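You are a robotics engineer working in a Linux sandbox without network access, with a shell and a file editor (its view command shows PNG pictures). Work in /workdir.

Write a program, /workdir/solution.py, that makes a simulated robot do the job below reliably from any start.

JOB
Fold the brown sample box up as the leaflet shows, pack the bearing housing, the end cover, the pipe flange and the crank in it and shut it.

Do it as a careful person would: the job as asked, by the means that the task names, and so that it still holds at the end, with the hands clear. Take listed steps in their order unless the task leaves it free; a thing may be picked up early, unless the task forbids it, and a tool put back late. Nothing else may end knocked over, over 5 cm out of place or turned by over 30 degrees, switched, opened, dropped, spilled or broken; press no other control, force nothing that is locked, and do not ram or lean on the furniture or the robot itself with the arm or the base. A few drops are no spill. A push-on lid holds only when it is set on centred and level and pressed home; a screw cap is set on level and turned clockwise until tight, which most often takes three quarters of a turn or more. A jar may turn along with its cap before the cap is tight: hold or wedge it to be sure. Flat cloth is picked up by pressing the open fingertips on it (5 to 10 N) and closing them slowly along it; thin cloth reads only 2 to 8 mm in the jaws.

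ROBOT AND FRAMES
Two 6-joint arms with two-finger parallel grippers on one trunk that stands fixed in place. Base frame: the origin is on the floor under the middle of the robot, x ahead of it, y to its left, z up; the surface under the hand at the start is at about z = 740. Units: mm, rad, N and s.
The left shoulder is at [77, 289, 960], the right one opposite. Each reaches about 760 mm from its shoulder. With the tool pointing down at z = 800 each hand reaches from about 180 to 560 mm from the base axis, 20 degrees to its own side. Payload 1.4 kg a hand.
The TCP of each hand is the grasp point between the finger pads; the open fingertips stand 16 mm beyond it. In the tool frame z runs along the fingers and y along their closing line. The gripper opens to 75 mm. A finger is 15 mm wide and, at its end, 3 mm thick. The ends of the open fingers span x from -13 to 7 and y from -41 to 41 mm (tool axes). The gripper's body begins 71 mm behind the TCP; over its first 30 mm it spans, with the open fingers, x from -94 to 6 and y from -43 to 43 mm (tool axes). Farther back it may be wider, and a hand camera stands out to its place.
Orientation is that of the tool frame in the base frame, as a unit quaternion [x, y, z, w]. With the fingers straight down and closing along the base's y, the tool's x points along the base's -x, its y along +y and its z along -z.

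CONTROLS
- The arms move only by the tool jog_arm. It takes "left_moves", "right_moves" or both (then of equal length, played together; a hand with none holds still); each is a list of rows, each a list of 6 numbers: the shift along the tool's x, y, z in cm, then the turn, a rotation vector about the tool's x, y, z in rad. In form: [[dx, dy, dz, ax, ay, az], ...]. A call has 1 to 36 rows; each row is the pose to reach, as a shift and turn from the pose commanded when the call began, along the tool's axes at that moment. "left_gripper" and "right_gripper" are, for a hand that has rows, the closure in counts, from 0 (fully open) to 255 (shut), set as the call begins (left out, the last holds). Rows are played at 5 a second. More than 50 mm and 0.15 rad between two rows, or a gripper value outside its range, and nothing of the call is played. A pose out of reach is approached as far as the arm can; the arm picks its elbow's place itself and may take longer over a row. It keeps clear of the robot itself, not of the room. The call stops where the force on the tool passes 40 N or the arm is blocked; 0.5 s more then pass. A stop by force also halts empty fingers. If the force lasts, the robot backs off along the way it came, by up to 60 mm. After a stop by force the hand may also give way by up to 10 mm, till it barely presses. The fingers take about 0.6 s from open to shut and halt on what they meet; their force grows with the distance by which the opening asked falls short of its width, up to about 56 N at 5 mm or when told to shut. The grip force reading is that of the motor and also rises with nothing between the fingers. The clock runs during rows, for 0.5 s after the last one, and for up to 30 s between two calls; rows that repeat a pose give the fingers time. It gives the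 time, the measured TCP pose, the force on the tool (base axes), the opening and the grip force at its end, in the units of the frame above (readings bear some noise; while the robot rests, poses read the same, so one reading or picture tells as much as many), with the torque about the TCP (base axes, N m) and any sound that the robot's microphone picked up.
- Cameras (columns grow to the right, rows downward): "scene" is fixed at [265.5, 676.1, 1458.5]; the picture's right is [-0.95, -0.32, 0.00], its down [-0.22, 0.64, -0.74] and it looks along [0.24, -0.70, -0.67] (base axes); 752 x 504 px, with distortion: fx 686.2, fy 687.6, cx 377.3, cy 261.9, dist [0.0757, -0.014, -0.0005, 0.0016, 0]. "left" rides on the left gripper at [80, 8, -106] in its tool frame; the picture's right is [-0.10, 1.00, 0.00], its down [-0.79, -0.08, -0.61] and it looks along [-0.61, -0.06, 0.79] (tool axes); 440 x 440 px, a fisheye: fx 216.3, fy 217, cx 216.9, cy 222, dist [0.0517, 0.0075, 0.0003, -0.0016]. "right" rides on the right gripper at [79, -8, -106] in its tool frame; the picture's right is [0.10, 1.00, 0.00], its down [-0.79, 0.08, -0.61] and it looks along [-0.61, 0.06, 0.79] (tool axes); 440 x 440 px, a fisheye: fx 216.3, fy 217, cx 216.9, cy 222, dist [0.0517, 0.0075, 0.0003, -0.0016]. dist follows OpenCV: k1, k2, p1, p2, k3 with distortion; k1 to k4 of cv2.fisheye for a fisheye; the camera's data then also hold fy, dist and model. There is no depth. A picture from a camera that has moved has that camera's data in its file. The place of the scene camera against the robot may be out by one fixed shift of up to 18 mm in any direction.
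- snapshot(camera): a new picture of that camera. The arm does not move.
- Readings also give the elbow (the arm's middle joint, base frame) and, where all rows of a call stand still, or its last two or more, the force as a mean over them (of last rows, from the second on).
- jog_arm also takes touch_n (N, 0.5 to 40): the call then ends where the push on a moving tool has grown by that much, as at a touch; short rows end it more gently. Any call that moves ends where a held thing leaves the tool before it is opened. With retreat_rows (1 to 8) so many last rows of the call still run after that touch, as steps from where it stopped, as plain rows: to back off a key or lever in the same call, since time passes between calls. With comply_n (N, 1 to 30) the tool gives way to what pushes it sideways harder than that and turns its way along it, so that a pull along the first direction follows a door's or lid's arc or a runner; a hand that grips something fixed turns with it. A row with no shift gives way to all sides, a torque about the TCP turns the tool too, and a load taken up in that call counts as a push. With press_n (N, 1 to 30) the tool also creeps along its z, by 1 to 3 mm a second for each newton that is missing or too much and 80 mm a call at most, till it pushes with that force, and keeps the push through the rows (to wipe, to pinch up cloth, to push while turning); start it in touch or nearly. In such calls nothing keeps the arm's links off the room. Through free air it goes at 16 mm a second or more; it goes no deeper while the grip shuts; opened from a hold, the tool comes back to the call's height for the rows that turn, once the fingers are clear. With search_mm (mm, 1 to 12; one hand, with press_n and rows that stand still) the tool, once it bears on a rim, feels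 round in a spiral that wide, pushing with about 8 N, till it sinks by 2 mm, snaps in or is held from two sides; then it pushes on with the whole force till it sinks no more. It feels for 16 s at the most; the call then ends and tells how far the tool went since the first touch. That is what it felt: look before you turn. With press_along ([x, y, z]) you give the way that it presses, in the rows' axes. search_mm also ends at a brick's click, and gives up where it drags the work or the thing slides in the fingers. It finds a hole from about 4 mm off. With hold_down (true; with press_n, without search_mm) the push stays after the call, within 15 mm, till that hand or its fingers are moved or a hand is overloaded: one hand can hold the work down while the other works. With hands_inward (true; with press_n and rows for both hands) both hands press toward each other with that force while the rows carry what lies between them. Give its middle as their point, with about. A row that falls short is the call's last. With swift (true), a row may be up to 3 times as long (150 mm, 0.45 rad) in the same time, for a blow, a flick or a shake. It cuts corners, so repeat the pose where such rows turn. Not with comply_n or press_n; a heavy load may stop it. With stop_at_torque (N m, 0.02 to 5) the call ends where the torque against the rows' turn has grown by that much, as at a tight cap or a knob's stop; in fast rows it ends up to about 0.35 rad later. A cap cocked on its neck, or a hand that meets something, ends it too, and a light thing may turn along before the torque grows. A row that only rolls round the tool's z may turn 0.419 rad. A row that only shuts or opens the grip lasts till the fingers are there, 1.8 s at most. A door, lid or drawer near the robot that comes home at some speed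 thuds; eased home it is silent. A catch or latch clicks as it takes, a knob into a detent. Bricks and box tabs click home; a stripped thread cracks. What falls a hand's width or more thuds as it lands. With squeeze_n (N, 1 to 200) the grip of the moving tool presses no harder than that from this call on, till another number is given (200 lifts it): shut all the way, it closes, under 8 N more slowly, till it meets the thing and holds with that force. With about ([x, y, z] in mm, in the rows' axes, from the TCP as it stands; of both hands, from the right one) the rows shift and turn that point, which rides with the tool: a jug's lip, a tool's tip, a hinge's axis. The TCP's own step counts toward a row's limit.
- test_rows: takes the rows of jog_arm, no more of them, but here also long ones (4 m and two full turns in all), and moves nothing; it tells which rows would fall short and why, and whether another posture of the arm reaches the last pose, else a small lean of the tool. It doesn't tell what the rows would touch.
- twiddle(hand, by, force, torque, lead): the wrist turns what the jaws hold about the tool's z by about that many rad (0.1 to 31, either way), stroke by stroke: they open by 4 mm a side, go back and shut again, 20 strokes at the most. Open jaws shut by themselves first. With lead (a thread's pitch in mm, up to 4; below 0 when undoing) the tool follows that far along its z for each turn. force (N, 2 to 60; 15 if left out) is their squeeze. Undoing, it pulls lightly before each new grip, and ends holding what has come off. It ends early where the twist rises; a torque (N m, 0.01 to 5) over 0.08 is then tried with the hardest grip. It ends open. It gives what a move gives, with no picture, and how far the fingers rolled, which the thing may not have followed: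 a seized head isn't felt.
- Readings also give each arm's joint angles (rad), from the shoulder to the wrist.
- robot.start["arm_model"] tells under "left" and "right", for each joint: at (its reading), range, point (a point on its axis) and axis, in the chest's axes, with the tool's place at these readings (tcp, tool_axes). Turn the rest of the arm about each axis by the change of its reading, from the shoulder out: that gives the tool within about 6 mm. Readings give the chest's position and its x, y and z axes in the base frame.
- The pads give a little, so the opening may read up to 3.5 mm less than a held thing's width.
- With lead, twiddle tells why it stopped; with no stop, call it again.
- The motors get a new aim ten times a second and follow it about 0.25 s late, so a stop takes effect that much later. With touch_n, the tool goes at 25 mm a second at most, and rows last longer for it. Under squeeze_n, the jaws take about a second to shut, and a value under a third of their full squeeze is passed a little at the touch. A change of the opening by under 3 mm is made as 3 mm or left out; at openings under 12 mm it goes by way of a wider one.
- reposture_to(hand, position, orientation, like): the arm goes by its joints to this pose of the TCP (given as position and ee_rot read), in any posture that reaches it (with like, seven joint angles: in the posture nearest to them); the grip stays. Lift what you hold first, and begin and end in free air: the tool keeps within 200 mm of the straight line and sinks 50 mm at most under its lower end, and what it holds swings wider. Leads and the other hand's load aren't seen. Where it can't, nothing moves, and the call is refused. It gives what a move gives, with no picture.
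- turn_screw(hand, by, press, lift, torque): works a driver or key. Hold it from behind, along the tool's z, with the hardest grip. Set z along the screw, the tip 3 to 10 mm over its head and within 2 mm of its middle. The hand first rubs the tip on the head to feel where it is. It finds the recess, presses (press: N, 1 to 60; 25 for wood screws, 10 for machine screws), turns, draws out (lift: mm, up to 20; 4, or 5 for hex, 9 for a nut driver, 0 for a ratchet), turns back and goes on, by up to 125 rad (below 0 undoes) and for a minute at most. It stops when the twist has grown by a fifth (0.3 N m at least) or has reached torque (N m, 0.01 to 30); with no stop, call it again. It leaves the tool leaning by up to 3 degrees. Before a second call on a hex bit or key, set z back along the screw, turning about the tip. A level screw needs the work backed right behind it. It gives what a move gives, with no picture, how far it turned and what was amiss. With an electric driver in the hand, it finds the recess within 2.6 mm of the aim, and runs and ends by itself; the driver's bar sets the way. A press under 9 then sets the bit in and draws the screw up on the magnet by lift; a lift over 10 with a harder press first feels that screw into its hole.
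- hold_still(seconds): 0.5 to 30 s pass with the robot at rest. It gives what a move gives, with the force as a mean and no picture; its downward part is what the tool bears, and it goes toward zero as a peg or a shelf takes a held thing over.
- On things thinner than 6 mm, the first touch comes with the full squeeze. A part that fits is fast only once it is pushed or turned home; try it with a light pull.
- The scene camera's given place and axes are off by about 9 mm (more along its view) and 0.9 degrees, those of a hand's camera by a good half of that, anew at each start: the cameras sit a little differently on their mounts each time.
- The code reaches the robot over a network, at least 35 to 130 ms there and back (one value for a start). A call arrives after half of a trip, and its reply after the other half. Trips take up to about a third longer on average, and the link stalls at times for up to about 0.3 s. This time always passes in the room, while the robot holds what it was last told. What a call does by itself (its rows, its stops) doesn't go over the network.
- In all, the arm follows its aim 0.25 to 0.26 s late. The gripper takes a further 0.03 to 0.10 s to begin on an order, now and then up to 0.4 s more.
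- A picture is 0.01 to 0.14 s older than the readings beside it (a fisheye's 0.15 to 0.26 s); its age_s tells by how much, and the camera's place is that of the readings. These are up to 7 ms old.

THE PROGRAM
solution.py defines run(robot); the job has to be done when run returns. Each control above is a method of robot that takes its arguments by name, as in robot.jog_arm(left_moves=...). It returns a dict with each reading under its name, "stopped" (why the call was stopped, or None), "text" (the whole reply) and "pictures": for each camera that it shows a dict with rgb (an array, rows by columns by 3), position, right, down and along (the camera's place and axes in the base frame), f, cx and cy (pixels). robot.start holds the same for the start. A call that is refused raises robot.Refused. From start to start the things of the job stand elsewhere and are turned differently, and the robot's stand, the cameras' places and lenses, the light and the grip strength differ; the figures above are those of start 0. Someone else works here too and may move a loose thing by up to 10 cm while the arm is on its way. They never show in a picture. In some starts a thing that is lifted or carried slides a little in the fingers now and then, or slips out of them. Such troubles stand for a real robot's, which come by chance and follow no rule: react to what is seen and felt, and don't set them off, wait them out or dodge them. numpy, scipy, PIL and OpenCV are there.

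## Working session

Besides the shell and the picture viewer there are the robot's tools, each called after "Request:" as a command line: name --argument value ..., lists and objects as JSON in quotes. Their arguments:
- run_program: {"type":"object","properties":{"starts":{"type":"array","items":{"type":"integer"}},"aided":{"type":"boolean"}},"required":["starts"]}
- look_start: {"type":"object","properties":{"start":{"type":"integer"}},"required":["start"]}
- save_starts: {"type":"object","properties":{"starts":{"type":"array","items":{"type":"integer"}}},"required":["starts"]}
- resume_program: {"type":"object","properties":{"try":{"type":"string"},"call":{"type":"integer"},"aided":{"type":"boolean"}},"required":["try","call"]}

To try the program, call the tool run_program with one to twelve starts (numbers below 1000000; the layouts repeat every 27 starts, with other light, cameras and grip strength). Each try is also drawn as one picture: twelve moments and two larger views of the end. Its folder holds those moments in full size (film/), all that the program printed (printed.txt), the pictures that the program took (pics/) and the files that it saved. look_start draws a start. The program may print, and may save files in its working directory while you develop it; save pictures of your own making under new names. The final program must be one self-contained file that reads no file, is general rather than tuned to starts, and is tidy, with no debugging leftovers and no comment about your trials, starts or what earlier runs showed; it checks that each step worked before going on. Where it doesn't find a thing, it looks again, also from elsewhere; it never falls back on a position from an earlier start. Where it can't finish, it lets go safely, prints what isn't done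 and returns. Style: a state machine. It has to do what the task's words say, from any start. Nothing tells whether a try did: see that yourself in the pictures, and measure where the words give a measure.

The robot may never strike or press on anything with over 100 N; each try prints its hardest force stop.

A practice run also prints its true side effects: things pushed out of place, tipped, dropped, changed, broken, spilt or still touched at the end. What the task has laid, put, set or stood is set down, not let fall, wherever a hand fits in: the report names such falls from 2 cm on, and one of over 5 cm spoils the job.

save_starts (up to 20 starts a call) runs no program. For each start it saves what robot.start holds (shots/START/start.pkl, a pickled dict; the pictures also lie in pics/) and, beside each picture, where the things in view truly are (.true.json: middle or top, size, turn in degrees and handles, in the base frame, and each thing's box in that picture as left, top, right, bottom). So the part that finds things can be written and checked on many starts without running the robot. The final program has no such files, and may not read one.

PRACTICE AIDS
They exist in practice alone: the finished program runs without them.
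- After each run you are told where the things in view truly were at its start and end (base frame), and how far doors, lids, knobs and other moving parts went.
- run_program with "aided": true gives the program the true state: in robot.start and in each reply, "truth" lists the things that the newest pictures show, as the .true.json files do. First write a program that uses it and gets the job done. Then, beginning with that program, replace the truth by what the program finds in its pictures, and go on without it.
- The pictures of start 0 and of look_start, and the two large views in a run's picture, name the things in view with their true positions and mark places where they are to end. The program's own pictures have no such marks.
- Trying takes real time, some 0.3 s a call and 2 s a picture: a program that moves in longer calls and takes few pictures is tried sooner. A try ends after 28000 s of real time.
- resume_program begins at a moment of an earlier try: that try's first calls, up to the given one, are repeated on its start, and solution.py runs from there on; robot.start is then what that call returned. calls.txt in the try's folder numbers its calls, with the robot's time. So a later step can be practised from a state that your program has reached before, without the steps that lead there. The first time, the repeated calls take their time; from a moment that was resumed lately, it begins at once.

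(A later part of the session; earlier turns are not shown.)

Request:
run_program --starts '[91,97,109,112,115,116,117,124]' --aided true

```text
start 91: the program ran to its end; ended at 1358 s after 801 calls; force stops 0; side effects: none; picture: runs/078_start91/film.png
truly, at the start (base frame, mm): brown sample box middle [296.0, 13.0, 741.0], turned -103.0 degrees; bearing housing middle [321.0, 202.0, 751.0], turned 97.0 degrees; brown sample box inside top [297.0, 12.0, 743.0], turned -103.0 degrees; end cover middle [512.0, 142.0, 751.0], turned -148.0 degrees; pipe flange middle [265.0, -215.0, 752.0], turned 106.0 degrees; crank middle [358.0, -235.0, 751.0], turned -43.0 degrees; brown sample box right back ear middle [363.0, -121.0, 741.0], turned to 0.0 degrees (shut 90.0, open 0.0); brown sample box left side middle [321.0, 126.0, 741.0], turned to 0.0 degrees (shut 90.0, open 0.0); brown sample box right lid wing middle [457.0, -133.0, 741.0], turned to 0.0 degrees (shut 90.0, open 0.0); brown sample box left front ear middle [226.0, 147.0, 741.0], turned to 0.0 degrees (shut 90.0, open 0.0); brown sample box left back ear middle [414.0, 105.0, 741.0], turned to 0.0 degrees (shut 90.0, open 0.0); brown sample box right side middle [270.0, -101.0, 741.0], turned to 0.0 degrees (shut 90.0, open 0.0); brown sample box front wall middle [202.0, 34.0, 741.0], turned to -0.0 degrees (shut 90.0, open 0.0); brown sample box back wall middle [389.0, -8.0, 741.0], turned to -0.0 degrees (shut 90.0, open 0.0); brown sample box wall top middle [179.0, 39.0, 741.0], turned to -0.0 degrees (shut 90.0, open 0.0); brown sample box inner wall middle [157.0, 44.0, 741.0], turned to -0.0 degrees (shut 90.0, open 0.0)
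truly, at the end (base frame, mm): brown sample box left lid wing middle [431.0, -95.0, 782.0], turned to 87.0 degrees (shut 90.0, open 0.0); brown sample box right lid wing middle [432.0, 90.0, 782.0], turned to 86.9 degrees (shut 90.0, open 0.0); brown sample box left side middle [433.0, -99.0, 761.0], turned to 89.8 degrees (shut 90.0, open 0.0); brown sample box right side middle [434.0, 94.0, 761.0], turned to 89.7 degrees (shut 90.0, open 0.0); brown sample box back wall middle [356.0, -2.0, 761.0], turned to 87.9 degrees (shut 90.0, open 0.0); brown sample box lid middle [426.0, -3.0, 796.0], turned to 79.9 degrees (shut 90.0, open 0.0); brown sample box lid flap middle [499.0, -3.0, 796.0], turned to 88.8 degrees (shut 90.0, open 0.0)
truly, parts that move: brown sample box right back ear turns from 90 (shut) to 0 (open) degrees: 0 at the start, -76.5 to 159.4 on the way, 91.6 at the end; brown sample box left side turns from 90 (shut) to 0 (open) degrees: 0 at the start, 0 to 160.3 on the way, 89.8 at the end; brown sample box right lid wing turns from 90 (shut) to 0 (open) degrees: 0 at the start, 0 to 91.2 on the way, 86.9 at the end; brown sample box left front ear turns from 90 (shut) to 0 (open) degrees: 0 at the start, -77.6 to 145.9 on the way, 89.5 at the end; brown sample box left back ear turns from 90 (shut) to 0 (open) degrees: 0 at the start, -77.6 to 159.4 on the way, 91.7 at the end; brown sample box right side turns from 90 (shut) to 0 (open) degrees: 0 at the start, 0 to 159.9 on the way, 89.7 at the end; brown sample box front wall turns from 90 (shut) to 0 (open) degrees: -0 at the start, -0.6 to 91.3 on the way, 89.2 at the end; brown sample box back wall turns from 90 (shut) to 0 (open) degrees: -0 at the start, -0.6 to 90.7 on the way, 87.9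 at the end
survey: the views of the blank disagree
Not done: shutting the lid

start 97: the program ran to its end; ended at 1229 s after 685 calls; force stops 0; side effects: none; picture: runs/078_start97/film.png
truly, at the start (base frame, mm): brown sample box middle [458.0, -85.0, 741.0], turned -67.0 degrees; bearing housing middle [591.0, 312.0, 751.0], turned -77.0 degrees; brown sample box inside top [460.0, -84.0, 743.0], turned -67.0 degrees; end cover middle [510.0, 140.0, 751.0], turned -38.0 degrees; pipe flange middle [391.0, -357.0, 752.0], turned 22.0 degrees; crank middle [682.0, -233.0, 751.0], turned 72.0 degrees; brown sample box wall top middle [348.0, -131.0, 741.0], turned to -0.0 degrees (shut 90.0, open 0.0); brown sample box inner wall middle [327.0, -139.0, 741.0], turned to 0.0 degrees (shut 90.0, open 0.0); brown sample box front wall middle [369.0, -122.0, 741.0], turned to -0.0 degrees (shut 90.0, open 0.0); brown sample box right front ear middle [413.0, -229.0, 741.0], turned to 0.0 degrees (shut 90.0, open 0.0); brown sample box right side middle [503.0, -192.0, 741.0], turned to 0.0 degrees (shut 90.0, open 0.0); brown sample box left front ear middle [324.0, -15.0, 741.0], turned to 0.0 degrees (shut 90.0, open 0.0); brown sample box left side middle [414.0, 22.0, 741.0], turned to 0.0 degrees (shut 90.0, open 0.0); brown sample box back wall middle [547.0, -48.0, 741.0], turned to -0.0 degrees (shut 90.0, open 0.0); brown sample box left back ear middle [502.0, 59.0, 741.0], turned to 0.0 degrees (shut 90.0, open 0.0); brown sample box right back ear middle [591.0, -155.0, 741.0], turned to 0.0 degrees (shut 90.0, open 0.0)
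truly, at the end (base frame, mm): brown sample box inside top [418.0, -3.0, 743.0], turned 90.0 degrees; brown sample box left side middle [420.0, -99.0, 761.0], turned to 90.0 degrees (shut 90.0, open 0.0); brown sample box left lid wing middle [418.0, -95.0, 762.0], turned to 87.2 degrees (shut 90.0, open 0.0); brown sample box right side middle [420.0, 94.0, 761.0], turned to 90.4 degrees (shut 90.0, open 0.0); brown sample box right lid wing middle [417.0, 90.0, 762.0], turned to 87.2 degrees (shut 90.0, open 0.0); brown sample box back wall middle [344.0, -3.0, 761.0], turned to 90.7 degrees (shut 90.0, open 0.0); brown sample box lid middle [416.0, -3.0, 777.0], turned to 92.0 degrees (shut 90.0, open 0.0); brown sample box wall top middle [494.0, -2.0, 781.0], turned to 81.4 degrees (shut 90.0, open 0.0); brown sample box inner wall middle [490.0, -2.0, 762.0], turned to 97.4 degrees (shut 90.0, open 0.0); brown sample box front wall middle [497.0, -2.0, 761.0], turned to 89.3 degrees (shut 90.0, open 0.0)
truly, parts that move: brown sample box wall top turns from 90 (shut) to 0 (open) degrees: -0 at the start, -0.9 to 97.7 on the way, 81.4 at the end; brown sample box inner wall turns from 90 (shut) to 0 (open) degrees: 0 at the start, 0 to 109.1 on the way, 97.4 at the end; brown sample box front wall turns from 90 (shut) to 0 (open) degrees: -0 at the start, -0.7 to 91 on the way, 89.3 at the end; brown sample box right front ear turns from 90 (shut) to 0 (open) degrees: 0 at the start, -77.1 to 147.1 on the way, 89.5 at the end; brown sample box right side turns from 90 (shut) to 0 (open) degrees: 0 at the start, 0 to 160.1 on the way, 90.4 at the end; brown sample box left front ear turns from 90 (shut) to 0 (open) degrees: 0 at the start, -78.9 to 145.7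 on the way, 89.5 at the end; brown sample box left side turns from 90 (shut) to 0 (open) degrees: 0 at the start, 0 to 160.7 on the way, 90 at the end; brown sample box back wall turns from 90 (shut) to 0 (open) degrees: -0 at the start, -0.3 to 90.7 on the way, 90.7 at the end
pack: stopped in row 4 (left hand): the held thing left the tool; the commanded pose is now the measured one

start 109: the program ran to its end; ended at 1145 s after 666 calls; force stops 0; side effects: none; picture: runs/078_start109/film.png
truly, at the start (base frame, mm): brown sample box middle [361.0, -174.0, 741.0], turned -20.0 degrees; bearing housing middle [337.0, 145.0, 751.0], turned -132.0 degrees; brown sample box inside top [361.0, -172.0, 743.0], turned -20.0 degrees; end cover middle [230.0, 170.0, 751.0], turned 13.0 degrees; pipe flange middle [299.0, -516.0, 752.0], turned 79.0 degrees; crank middle [315.0, -405.0, 751.0], turned -72.0 degrees; brown sample box left back ear middle [284.0, -45.0, 741.0], turned to 0.0 degrees (shut 90.0, open 0.0); brown sample box inner wall middle [313.0, -307.0, 741.0], turned to 0.0 degrees (shut 90.0, open 0.0); brown sample box wall top middle [321.0, -286.0, 741.0], turned to 0.0 degrees (shut 90.0, open 0.0); brown sample box left lid wing middle [324.0, 41.0, 741.0], turned to 0.0 degrees (shut 90.0, open 0.0); brown sample box front wall middle [329.0, -264.0, 741.0], turned to -0.0 degrees (shut 90.0, open 0.0); brown sample box left front ear middle [219.0, -227.0, 741.0], turned to 0.0 degrees (shut 90.0, open 0.0); brown sample box left side middle [251.0, -135.0, 741.0], turned to 0.0 degrees (shut 90.0, open 0.0); brown sample box back wall middle [393.0, -83.0, 741.0], turned to -0.0 degrees (shut 90.0, open 0.0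); brown sample box lid middle [423.0, 3.0, 741.0], turned to 0.0 degrees (shut 90.0, open 0.0); brown sample box right front ear middle [437.0, -304.0, 741.0], turned to 0.0 degrees (shut 90.0, open 0.0)
truly, at the end (base frame, mm): brown sample box inside top [420.0, -1.0, 743.0], turned 89.0 degrees; brown sample box left side middle [420.0, -97.0, 761.0], turned to 91.5 degrees (shut 90.0, open 0.0); brown sample box right side middle [423.0, 95.0, 761.0], turned to 90.0 degrees (shut 90.0, open 0.0); brown sample box right lid wing middle [420.0, 91.0, 762.0], turned to 87.2 degrees (shut 90.0, open 0.0); brown sample box back wall middle [345.0, 0.0, 761.0], turned to 90.6 degrees (shut 90.0, open 0.0); brown sample box lid middle [417.0, -1.0, 777.0], turned to 92.1 degrees (shut 90.0, open 0.0); brown sample box wall top middle [495.0, -2.0, 781.0], turned to 80.6 degrees (shut 90.0, open 0.0); brown sample box inner wall middle [491.0, -2.0, 763.0], turned to 98.2 degrees (shut 90.0, open 0.0); brown sample box front wall middle [499.0, -3.0, 761.0], turned to 89.3 degrees (shut 90.0, open 0.0)
truly, parts that move: brown sample box left back ear turns from 90 (shut) to 0 (open) degrees: 0 at the start, -77.4 to 155 on the way, 90 at the end; brown sample box inner wall turns from 90 (shut) to 0 (open) degrees: 0 at the start, -0.1 to 109 on the way, 98.2 at the end; brown sample box wall top turns from 90 (shut) to 0 (open) degrees: 0 at the start, -1.1 to 98.2 on the way, 80.6 at the end; brown sample box left lid wing turns from 90 (shut) to 0 (open) degrees: 0 at the start, 0 to 105.8 on the way, 87.4 at the end; brown sample box front wall turns from 90 (shut) to 0 (open) degrees: -0 at the start, -0.6 to 91.6 on the way, 89.3 at the end; brown sample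 box left front ear turns from 90 (shut) to 0 (open) degrees: 0 at the start, -77.4 to 163.5 on the way, 89.5 at the end; brown sample box left side turns from 90 (shut) to 0 (open) degrees: 0 at the start, 0 to 160.2 on the way, 91.5 at the end; brown sample box back wall turns from 90 (shut) to 0 (open) degrees: -0 at the start, -0.4 to 90.7 on the way, 90.6 at the end

start 112: the program ran to its end; ended at 1336 s after 784 calls; force stops 1, the hardest at 40 N; side effects: none; picture: runs/078_start112/film.png
truly, at the start (base frame, mm): brown sample box middle [488.0, -46.0, 741.0], turned -24.0 degrees; bearing housing middle [601.0, 327.0, 751.0], turned 164.0 degrees; brown sample box inside top [489.0, -44.0, 743.0], turned -24.0 degrees; end cover middle [389.0, 234.0, 751.0], turned -32.0 degrees; pipe flange middle [494.0, -272.0, 752.0], turned 156.0 degrees; crank middle [348.0, -251.0, 751.0], turned 153.0 degrees; brown sample box inner wall middle [430.0, -174.0, 741.0], turned to 0.0 degrees (shut 90.0, open 0.0); brown sample box wall top middle [439.0, -154.0, 741.0], turned to 0.0 degrees (shut 90.0, open 0.0); brown sample box left front ear middle [342.0, -86.0, 741.0], turned to 0.0 degrees (shut 90.0, open 0.0); brown sample box front wall middle [448.0, -133.0, 741.0], turned to -0.0 degrees (shut 90.0, open 0.0); brown sample box left back ear middle [423.0, 89.0, 741.0], turned to 0.0 degrees (shut 90.0, open 0.0); brown sample box left side middle [383.0, 3.0, 741.0], turned to 0.0 degrees (shut 90.0, open 0.0); brown sample box left lid wing middle [470.0, 171.0, 741.0], turned to 0.0 degrees (shut 90.0, open 0.0); brown sample box right front ear middle [553.0, -182.0, 741.0], turned to 0.0 degrees (shut 90.0, open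 0.0); brown sample box back wall middle [528.0, 42.0, 741.0], turned to -0.0 degrees (shut 90.0, open 0.0); brown sample box lid middle [566.0, 125.0, 741.0], turned to 0.0 degrees (shut 90.0, open 0.0)
truly, at the end (base frame, mm): brown sample box middle [427.0, -5.0, 741.0], turned 89.0 degrees; brown sample box left lid wing middle [422.0, -98.0, 782.0], turned to 87.0 degrees (shut 90.0, open 0.0); brown sample box right lid wing middle [424.0, 88.0, 782.0], turned to 87.0 degrees (shut 90.0, open 0.0); brown sample box right back ear middle [355.0, 70.0, 761.0], turned to 89.1 degrees (shut 90.0, open 0.0); brown sample box left side middle [426.0, -101.0, 761.0], turned to 89.8 degrees (shut 90.0, open 0.0); brown sample box right side middle [428.0, 92.0, 761.0], turned to 89.7 degrees (shut 90.0, open 0.0); brown sample box lid middle [418.0, -5.0, 795.0], turned to 82.5 degrees (shut 90.0, open 0.0); brown sample box back wall middle [349.0, -4.0, 761.0], turned to 85.3 degrees (shut 90.0, open 0.0); brown sample box lid flap middle [492.0, -6.0, 796.0], turned to 85.3 degrees (shut 90.0, open 0.0); brown sample box wall top middle [501.0, -6.0, 781.0], turned to 82.6 degrees (shut 90.0, open 0.0); brown sample box inner wall middle [497.0, -6.0, 762.0], turned to 96.3 degrees (shut 90.0, open 0.0); brown sample box front wall middle [504.0, -6.0, 761.0], turned to 89.3 degrees (shut 90.0, open 0.0)
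truly, parts that move: brown sample box inner wall turns from 90 (shut) to 0 (open) degrees: 0 at the start, 0 to 109.1 on the way, 96.3 at the end; brown sample box wall top turns from 90 (shut) to 0 (open) degrees: 0 at the start, -1.1 to 97.9 on the way, 82.6 at the end; brown sample box left front ear turns from 90 (shut) to 0 (open) degrees: 0 at the start, -77 to 156.5 on the way, 89.5 at the end; brown sample box front wall turns from 90 (shut) to 0 (open) degrees: -0 at the start, -0.7 to 91.5 on the way, 89.3 at the end; brown sample box left back ear turns from 90 (shut) to 0 (open) degrees: 0 at the start, -77 to 159.1 on the way, 89.1 at the end; brown sample box left side turns from 90 (shut) to 0 (open) degrees: 0 at the start, 0 to 160.1 on the way, 89.8 at the end; brown sample box left lid wing turns from 90 (shut) to 0 (open) degrees: 0 at the start, 0 to 97 on the way, 87 at the end; brown sample box right front ear turns from 90 (shut) to 0 (open) degrees: 0 at the start, -76.3 to 147.2 on the way, 89.5 at the end
sides: stopped in row 2 (left hand): the force on the tool passed its limit at 40 N (the readings are from after the stop); the commanded pose is now the measured one
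Not done: shutting the lid

start 115: the program ran to its end; ended at 1418 s after 823 calls; force stops 0; side effects: none; picture: runs/078_start115/film.png
truly, at the start (base frame, mm): brown sample box middle [342.0, -35.0, 741.0], turned -104.0 degrees; bearing housing middle [593.0, 227.0, 751.0], turned 125.0 degrees; brown sample box inside top [344.0, -35.0, 743.0], turned -104.0 degrees; end cover middle [269.0, 206.0, 751.0], turned 107.0 degrees; pipe flange middle [220.0, -342.0, 752.0], turned 50.0 degrees; crank middle [363.0, -294.0, 751.0], turned 55.0 degrees; brown sample box left front ear middle [275.0, 101.0, 741.0], turned to 0.0 degrees (shut 90.0, open 0.0); brown sample box front wall middle [249.0, -11.0, 741.0], turned to -0.0 degrees (shut 90.0, open 0.0); brown sample box wall top middle [226.0, -6.0, 741.0], turned to 0.0 degrees (shut 90.0, open 0.0); brown sample box inner wall middle [205.0, 0.0, 741.0], turned to 0.0 degrees (shut 90.0, open 0.0); brown sample box left side middle [370.0, 78.0, 741.0], turned to 0.0 degrees (shut 90.0, open 0.0); brown sample box right side middle [314.0, -147.0, 741.0], turned to 0.0 degrees (shut 90.0, open 0.0); brown sample box right front ear middle [220.0, -124.0, 741.0], turned to 0.0 degrees (shut 90.0, open 0.0); brown sample box left back ear middle [463.0, 55.0, 741.0], turned to 0.0 degrees (shut 90.0, open 0.0); brown sample box back wall middle [436.0, -58.0, 741.0], turned to -0.0 degrees (shut 90.0, open 0.0); brown sample box right back ear middle [407.0, -170.0, 741.0], turned to 0.0 degrees (shut 90.0, open 0.0)
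truly, at the end (base frame, mm): brown sample box left lid wing middle [407.0, -95.0, 783.0], turned to 86.9 degrees (shut 90.0, open 0.0); brown sample box right lid wing middle [413.0, 91.0, 783.0], turned to 87.0 degrees (shut 90.0, open 0.0); brown sample box left back ear middle [339.0, -74.0, 761.0], turned to 91.2 degrees (shut 90.0, open 0.0); brown sample box left side middle [411.0, -99.0, 761.0], turned to 89.7 degrees (shut 90.0, open 0.0); brown sample box right side middle [417.0, 94.0, 761.0], turned to 89.7 degrees (shut 90.0, open 0.0); brown sample box back wall middle [336.0, 1.0, 761.0], turned to 85.6 degrees (shut 90.0, open 0.0); brown sample box lid middle [404.0, -2.0, 796.0], turned to 81.7 degrees (shut 90.0, open 0.0); brown sample box inner wall middle [484.0, -4.0, 762.0], turned to 96.5 degrees (shut 90.0, open 0.0)
truly, parts that move: brown sample box left front ear turns from 90 (shut) to 0 (open) degrees: 0 at the start, -75.5 to 140 on the way, 89.5 at the end; brown sample box front wall turns from 90 (shut) to 0 (open) degrees: -0 at the start, -0.8 to 90.8 on the way, 89.3 at the end; brown sample box wall top turns from 90 (shut) to 0 (open) degrees: 0 at the start, -1 to 97.5 on the way, 82.3 at the end; brown sample box inner wall turns from 90 (shut) to 0 (open) degrees: 0 at the start, 0 to 104.3 on the way, 96.5 at the end; brown sample box left side turns from 90 (shut) to 0 (open) degrees: 0 at the start, 0 to 159.6 on the way, 89.7 at the end; brown sample box right side turns from 90 (shut) to 0 (open) degrees: 0 at the start, 0 to 160.7 on the way, 89.7 at the end; brown sample box right front ear turns from 90 (shut) to 0 (open) degrees: 0 at the start, -78.9 to 149.1 on the way, 89.5 at the end; brown sample box left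 back ear turns from 90 (shut) to 0 (open) degrees: 0 at the start, -75.5 to 163.7 on the way, 91.2 at the end
survey: the views of the blank disagree
pack: the bearing housing isn't in the fingers
Not done: shutting the lid

start 116: the program ran to its end; ended at 1336 s after 772 calls; force stops 0; side effects: none; picture: runs/078_start116/film.png
truly, at the start (base frame, mm): brown sample box middle [366.0, -108.0, 741.0], turned -91.0 degrees; bearing housing middle [260.0, 151.0, 751.0], turned -144.0 degrees; brown sample box inside top [367.0, -108.0, 743.0], turned -91.0 degrees; end cover middle [489.0, 113.0, 751.0], turned 166.0 degrees; pipe flange middle [400.0, -328.0, 752.0], turned 39.0 degrees; crank middle [310.0, -371.0, 751.0], turned 99.0 degrees; brown sample box left front ear middle [271.0, 10.0, 741.0], turned to 0.0 degrees (shut 90.0, open 0.0); brown sample box left side middle [368.0, 8.0, 741.0], turned to 0.0 degrees (shut 90.0, open 0.0); brown sample box right side middle [363.0, -224.0, 741.0], turned to 0.0 degrees (shut 90.0, open 0.0); brown sample box right front ear middle [266.0, -222.0, 741.0], turned to 0.0 degrees (shut 90.0, open 0.0); brown sample box front wall middle [269.0, -106.0, 741.0], turned to -0.0 degrees (shut 90.0, open 0.0); brown sample box wall top middle [246.0, -105.0, 741.0], turned to 0.0 degrees (shut 90.0, open 0.0); brown sample box inner wall middle [224.0, -105.0, 741.0], turned to 0.0 degrees (shut 90.0, open 0.0); brown sample box right back ear middle [459.0, -226.0, 741.0], turned to 0.0 degrees (shut 90.0, open 0.0); brown sample box left back ear middle [464.0, 6.0, 741.0], turned to 0.0 degrees (shut 90.0, open 0.0); brown sample box back wall middle [462.0, -110.0, 741.0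], turned to -0.0 degrees (shut 90.0, open 0.0)
truly, at the end (base frame, mm): brown sample box right lid wing middle [411.0, 99.0, 782.0], turned to 87.0 degrees (shut 90.0, open 0.0); brown sample box left lid wing middle [415.0, -87.0, 782.0], turned to 87.0 degrees (shut 90.0, open 0.0); brown sample box left back ear middle [346.0, -70.0, 761.0], turned to 89.1 degrees (shut 90.0, open 0.0); brown sample box right back ear middle [342.0, 78.0, 761.0], turned to 89.1 degrees (shut 90.0, open 0.0); brown sample box right side middle [415.0, 102.0, 761.0], turned to 89.7 degrees (shut 90.0, open 0.0); brown sample box left side middle [420.0, -91.0, 761.0], turned to 89.8 degrees (shut 90.0, open 0.0); brown sample box lid middle [407.0, 6.0, 796.0], turned to 82.0 degrees (shut 90.0, open 0.0); brown sample box back wall middle [339.0, 4.0, 761.0], turned to 85.2 degrees (shut 90.0, open 0.0); brown sample box lid flap middle [482.0, 7.0, 797.0], turned to 83.9 degrees (shut 90.0, open 0.0); brown sample box wall top middle [491.0, 8.0, 781.0], turned to 82.3 degrees (shut 90.0, open 0.0); brown sample box inner wall middle [487.0, 8.0, 762.0], turned to 96.6 degrees (shut 90.0, open 0.0)
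truly, parts that move: brown sample box left front ear turns from 90 (shut) to 0 (open) degrees: 0 at the start, -78.9 to 145.2 on the way, 89.5 at the end; brown sample box left side turns from 90 (shut) to 0 (open) degrees: 0 at the start, 0 to 160.7 on the way, 89.8 at the end; brown sample box right side turns from 90 (shut) to 0 (open) degrees: 0 at the start, 0 to 160.8 on the way, 89.7 at the end; brown sample box right front ear turns from 90 (shut) to 0 (open) degrees: 0 at the start, -78.9 to 146.3 on the way, 89.5 at the end; brown sample box front wall turns from 90 (shut) to 0 (open) degrees: -0 at the start, -0.6 to 91 on the way, 89.3 at the end; brown sample box wall top turns from 90 (shut) to 0 (open) degrees: 0 at the start, -1 to 97.6 on the way, 82.3 at the end; brown sample box inner wall turns from 90 (shut) to 0 (open) degrees: 0 at the start, 0 to 109.4 on the way, 96.6 at the end; brown sample box right back ear turns from 90 (shut) to 0 (open) degrees: 0 at the start, -78.9 to 165.2 on the way, 89.1 at the end
pack: the bearing housing isn't in the fingers
Not done: shutting the lid

start 117: the program ran to its end; ended at 1381 s after 765 calls; force stops 1, the hardest at 40 N; side effects: none; picture: runs/078_start117/film.png
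truly, at the start (base frame, mm): brown sample box middle [519.0, -143.0, 741.0], turned 63.0 degrees; bearing housing middle [528.0, 96.0, 751.0], turned -105.0 degrees; brown sample box inside top [518.0, -142.0, 743.0], turned 63.0 degrees; end cover middle [243.0, 183.0, 751.0], turned -83.0 degrees; pipe flange middle [277.0, -331.0, 752.0], turned 126.0 degrees; crank middle [427.0, -418.0, 751.0], turned -31.0 degrees; brown sample box lid flap middle [276.0, -18.0, 741.0], turned to 0.0 degrees (shut 90.0, open 0.0); brown sample box left back ear middle [381.0, -202.0, 741.0], turned to 0.0 degrees (shut 90.0, open 0.0); brown sample box right lid wing middle [399.0, 39.0, 741.0], turned to 0.0 degrees (shut 90.0, open 0.0); brown sample box lid middle [353.0, -57.0, 741.0], turned to 0.0 degrees (shut 90.0, open 0.0); brown sample box left lid wing middle [302.0, -151.0, 741.0], turned to 0.0 degrees (shut 90.0, open 0.0); brown sample box left side middle [466.0, -246.0, 741.0], turned to 0.0 degrees (shut 90.0, open 0.0); brown sample box right back ear middle [487.0, 4.0, 741.0], turned to 0.0 degrees (shut 90.0, open 0.0); brown sample box back wall middle [434.0, -99.0, 741.0], turned to -0.0 degrees (shut 90.0, open 0.0); brown sample box left front ear middle [553.0, -291.0, 741.0], turned to 0.0 degrees (shut 90.0, open 0.0); brown sample box right side middle [573.0, -40.0, 741.0], turned to 0.0 degrees (shut 90.0, open 0.0)
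truly, at the end (base frame, mm): brown sample box left lid wing middle [424.0, -95.0, 783.0], turned to 86.9 degrees (shut 90.0, open 0.0); brown sample box left back ear middle [353.0, -77.0, 761.0], turned to 89.6 degrees (shut 90.0, open 0.0); brown sample box right lid wing middle [423.0, 90.0, 783.0], turned to 87.0 degrees (shut 90.0, open 0.0); brown sample box left side middle [427.0, -99.0, 761.0], turned to 89.7 degrees (shut 90.0, open 0.0); brown sample box right side middle [426.0, 94.0, 761.0], turned to 89.7 degrees (shut 90.0, open 0.0); brown sample box back wall middle [349.0, -3.0, 761.0], turned to 87.3 degrees (shut 90.0, open 0.0); brown sample box lid middle [418.0, -3.0, 796.0], turned to 79.8 degrees (shut 90.0, open 0.0); brown sample box front wall middle [503.0, -2.0, 761.0], turned to 89.3 degrees (shut 90.0, open 0.0)
truly, parts that move: brown sample box lid flap turns from 90 (shut) to 0 (open) degrees: 0 at the start, 0 to 172 on the way, 86.5 at the end; brown sample box left back ear turns from 90 (shut) to 0 (open) degrees: 0 at the start, -77.6 to 155 on the way, 89.6 at the end; brown sample box right lid wing turns from 90 (shut) to 0 (open) degrees: 0 at the start, 0 to 97.5 on the way, 87 at the end; brown sample box lid turns from 90 (shut) to 0 (open) degrees: 0 at the start, -0.3 to 79.8 on the way, 79.8 at the end; brown sample box left lid wing turns from 90 (shut) to 0 (open) degrees: 0 at the start, 0 to 92 on the way, 86.9 at the end; brown sample box left side turns from 90 (shut) to 0 (open) degrees: 0 at the start, 0 to 160.3 on the way, 89.7 at the end; brown sample box right back ear turns from 90 (shut) to 0 (open) degrees: 0 at the start, -78.2 to 146.5 on the way, 90 at the end; brown sample box back wall turns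 from 90 (shut) to 0 (open) degrees: -0 at the start, -0.5 to 90.7 on the way, 87.3 at the end
flap: stopped in row 6 (left hand): the force on the tool passed its limit at 40 N (the readings are from after the stop); the commanded pose is now the measured one
pack: the bearing housing isn't in the fingers
shut: the left hand can't reach [452.  44. 871.]
shut: the left hand can't reach [454.  42. 871.]
Not done: shutting the lid

start 124: the program ran to its end; ended at 1121 s after 645 calls; force stops 0; side effects: none; picture: runs/078_start124/film.png
truly, at the start (base frame, mm): brown sample box middle [458.0, -85.0, 741.0], turned -67.0 degrees; bearing housing middle [591.0, 312.0, 751.0], turned -77.0 degrees; brown sample box inside top [460.0, -84.0, 743.0], turned -67.0 degrees; end cover middle [510.0, 140.0, 751.0], turned -38.0 degrees; pipe flange middle [391.0, -357.0, 752.0], turned 22.0 degrees; crank middle [682.0, -233.0, 751.0], turned 72.0 degrees; brown sample box inner wall middle [327.0, -139.0, 741.0], turned to 0.0 degrees (shut 90.0, open 0.0); brown sample box wall top middle [348.0, -131.0, 741.0], turned to -0.0 degrees (shut 90.0, open 0.0); brown sample box right front ear middle [413.0, -229.0, 741.0], turned to 0.0 degrees (shut 90.0, open 0.0); brown sample box front wall middle [369.0, -122.0, 741.0], turned to -0.0 degrees (shut 90.0, open 0.0); brown sample box right side middle [503.0, -192.0, 741.0], turned to 0.0 degrees (shut 90.0, open 0.0); brown sample box left front ear middle [324.0, -15.0, 741.0], turned to 0.0 degrees (shut 90.0, open 0.0); brown sample box left side middle [414.0, 22.0, 741.0], turned to 0.0 degrees (shut 90.0, open 0.0); brown sample box right back ear middle [591.0, -155.0, 741.0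], turned to 0.0 degrees (shut 90.0, open 0.0); brown sample box back wall middle [547.0, -48.0, 741.0], turned to -0.0 degrees (shut 90.0, open 0.0); brown sample box left back ear middle [502.0, 59.0, 741.0], turned to 0.0 degrees (shut 90.0, open 0.0)
truly, at the end (base frame, mm): brown sample box inside top [438.0, 0.0, 743.0], turned 91.0 degrees; brown sample box right side middle [439.0, 96.0, 761.0], turned to 90.3 degrees (shut 90.0, open 0.0); brown sample box right lid wing middle [436.0, 93.0, 762.0], turned to 87.2 degrees (shut 90.0, open 0.0); brown sample box left side middle [441.0, -97.0, 761.0], turned to 89.9 degrees (shut 90.0, open 0.0); brown sample box back wall middle [363.0, -1.0, 761.0], turned to 90.5 degrees (shut 90.0, open 0.0); brown sample box lid middle [435.0, 0.0, 777.0], turned to 92.1 degrees (shut 90.0, open 0.0); brown sample box wall top middle [513.0, 1.0, 781.0], turned to 80.9 degrees (shut 90.0, open 0.0); brown sample box inner wall middle [509.0, 1.0, 762.0], turned to 98.0 degrees (shut 90.0, open 0.0); brown sample box front wall middle [517.0, 1.0, 761.0], turned to 89.3 degrees (shut 90.0, open 0.0)
truly, parts that move: brown sample box inner wall turns from 90 (shut) to 0 (open) degrees: 0 at the start, 0 to 109.4 on the way, 98 at the end; brown sample box wall top turns from 90 (shut) to 0 (open) degrees: -0 at the start, -0.9 to 98.1 on the way, 80.9 at the end; brown sample box right front ear turns from 90 (shut) to 0 (open) degrees: 0 at the start, -77.9 to 151.2 on the way, 89.5 at the end; brown sample box front wall turns from 90 (shut) to 0 (open) degrees: -0 at the start, -0.7 to 90.9 on the way, 89.3 at the end; brown sample box right side turns from 90 (shut) to 0 (open) degrees: 0 at the start, 0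 to 160.3 on the way, 90.3 at the end; brown sample box left front ear turns from 90 (shut) to 0 (open) degrees: 0 at the start, -77.7 to 143.6 on the way, 89.5 at the end; brown sample box left side turns from 90 (shut) to 0 (open) degrees: 0 at the start, 0 to 160.3 on the way, 89.9 at the end; brown sample box right back ear turns from 90 (shut) to 0 (open) degrees: 0 at the start, -77.8 to 155.8 on the way, 90 at the end
```

```bash
cd /workdir; ls; ls runs | tail -30; wc -l src/*.py; cat all.sh mk.sh
```

```text
__pycache__
all.sh
cam0.py
cl.sh
d.sh
dev.py
ed.py
ex.sh
fit0.py
fr.sh
geo0.py
geo1.py
kin0.py
kin1.py
kin2.py
last.sh
lg.py
mk.sh
mock.py
mockall.sh
mont.py
pics
runs
shots
sm.sh
solution.py
src
src_076
src_077
src_ctx10
src_ctx11
src_ctx8
src_ctx9
st0.py
st1.py
st2.py
start0
stiff.py
t2.sh
t_T.py
t_body.py
t_cl.py
t_cover.py
t_crop.py
t_curl.py
t_ear.py
t_ear2.py
t_ear3.py
t_flat.py
t_inbox.py
t_jump.py
t_lid.py
t_lift.py
t_meas.py
t_parts.py
t_parts2.py
t_pick.py
t_reach.py
t_roll.py
t_show.py
t_show2.py
t_tilt.py
t_x.py
tr.py
v
076_start68
076_start71
076_start72
076_start73
076_start74
076_start75
076_start76
076_start77
076_start79
076_start80
077_start100
077_start102
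077_start73
077_start81
077_start83
077_start86
077_start87
077_start91
077_start93
077_start94
077_start96
077_start97
078_start109
078_start112
078_start115
078_start116
078_start117
078_start124
078_start91
078_start97
   396 src/a_core.py
   101 src/b_box.py
   501 src/c_ops.py
   283 src/d_see.py
     1 src/e0.py
     2 src/e1.py
     4 src/e2.py
    42 src/e_cal.py
    99 src/f_parts.py
   135 src/g_eyes.py
   390 src/h_job.py
    21 src/x_cal.py
   133 src/x_dev.py
    64 src/x_lib.py
  2172 total
#!/bin/bash
# usage: all.sh 'python lines'
cd /workdir; echo "$1" > src/e0.py; ./mk.sh a_core.py b_box.py c_ops.py d_see.py e_cal.py f_parts.py g_eyes.py h_job.py x_dev.py e0.py
#!/bin/bash
cd /workdir/src; cat "$@" > ../solution.py; python3 -m py_compile ../solution.py
```

```bash
cd /workdir; for d in runs/078*; do echo $d; grep -i 'want\|trim' $d/dbg.txt | cut -c1-220; done
```

```text
runs/078_start109
   want 95
      454 l trim 94.8 [  0.9 257.9  14.8] F [-0.1  0.  -2.2] w 2.2
runs/078_start112
   want 91
      488 l trim 90.6 [  1.9 257.   13.1] F [ 0.   0.2 -1.4] w 2.1
runs/078_start115
   want 91
      509 l trim 90.7 [ -0.3 258.5  12.3] F [-0.1  0.1 -0.9] w 2.1
runs/078_start116
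   want 91
      427 l trim 90.8 [  0.6 257.1  13.6] F [-0.1  0.1 -1.5] w 2.2
runs/078_start117
   want 91
      433 l trim 90.6 [  0.  257.8  12.6] F [-0.1  0.2 -0.9] w 2.2
runs/078_start124
   want 95
      421 l trim 94.7 [  1.  255.8  12.2] F [-0.1  0.3 -0.8] w 2.0
runs/078_start91
   want 93
      509 l trim 92.7 [  0.8 256.9  12.2] F [-0.2  0.2 -0.7] w 2.0
runs/078_start97
   want 95
      438 l trim 95.1 [ -1.5 256.6  12.9] F [ 0.3  0.1 -1.3] w 2.0
```

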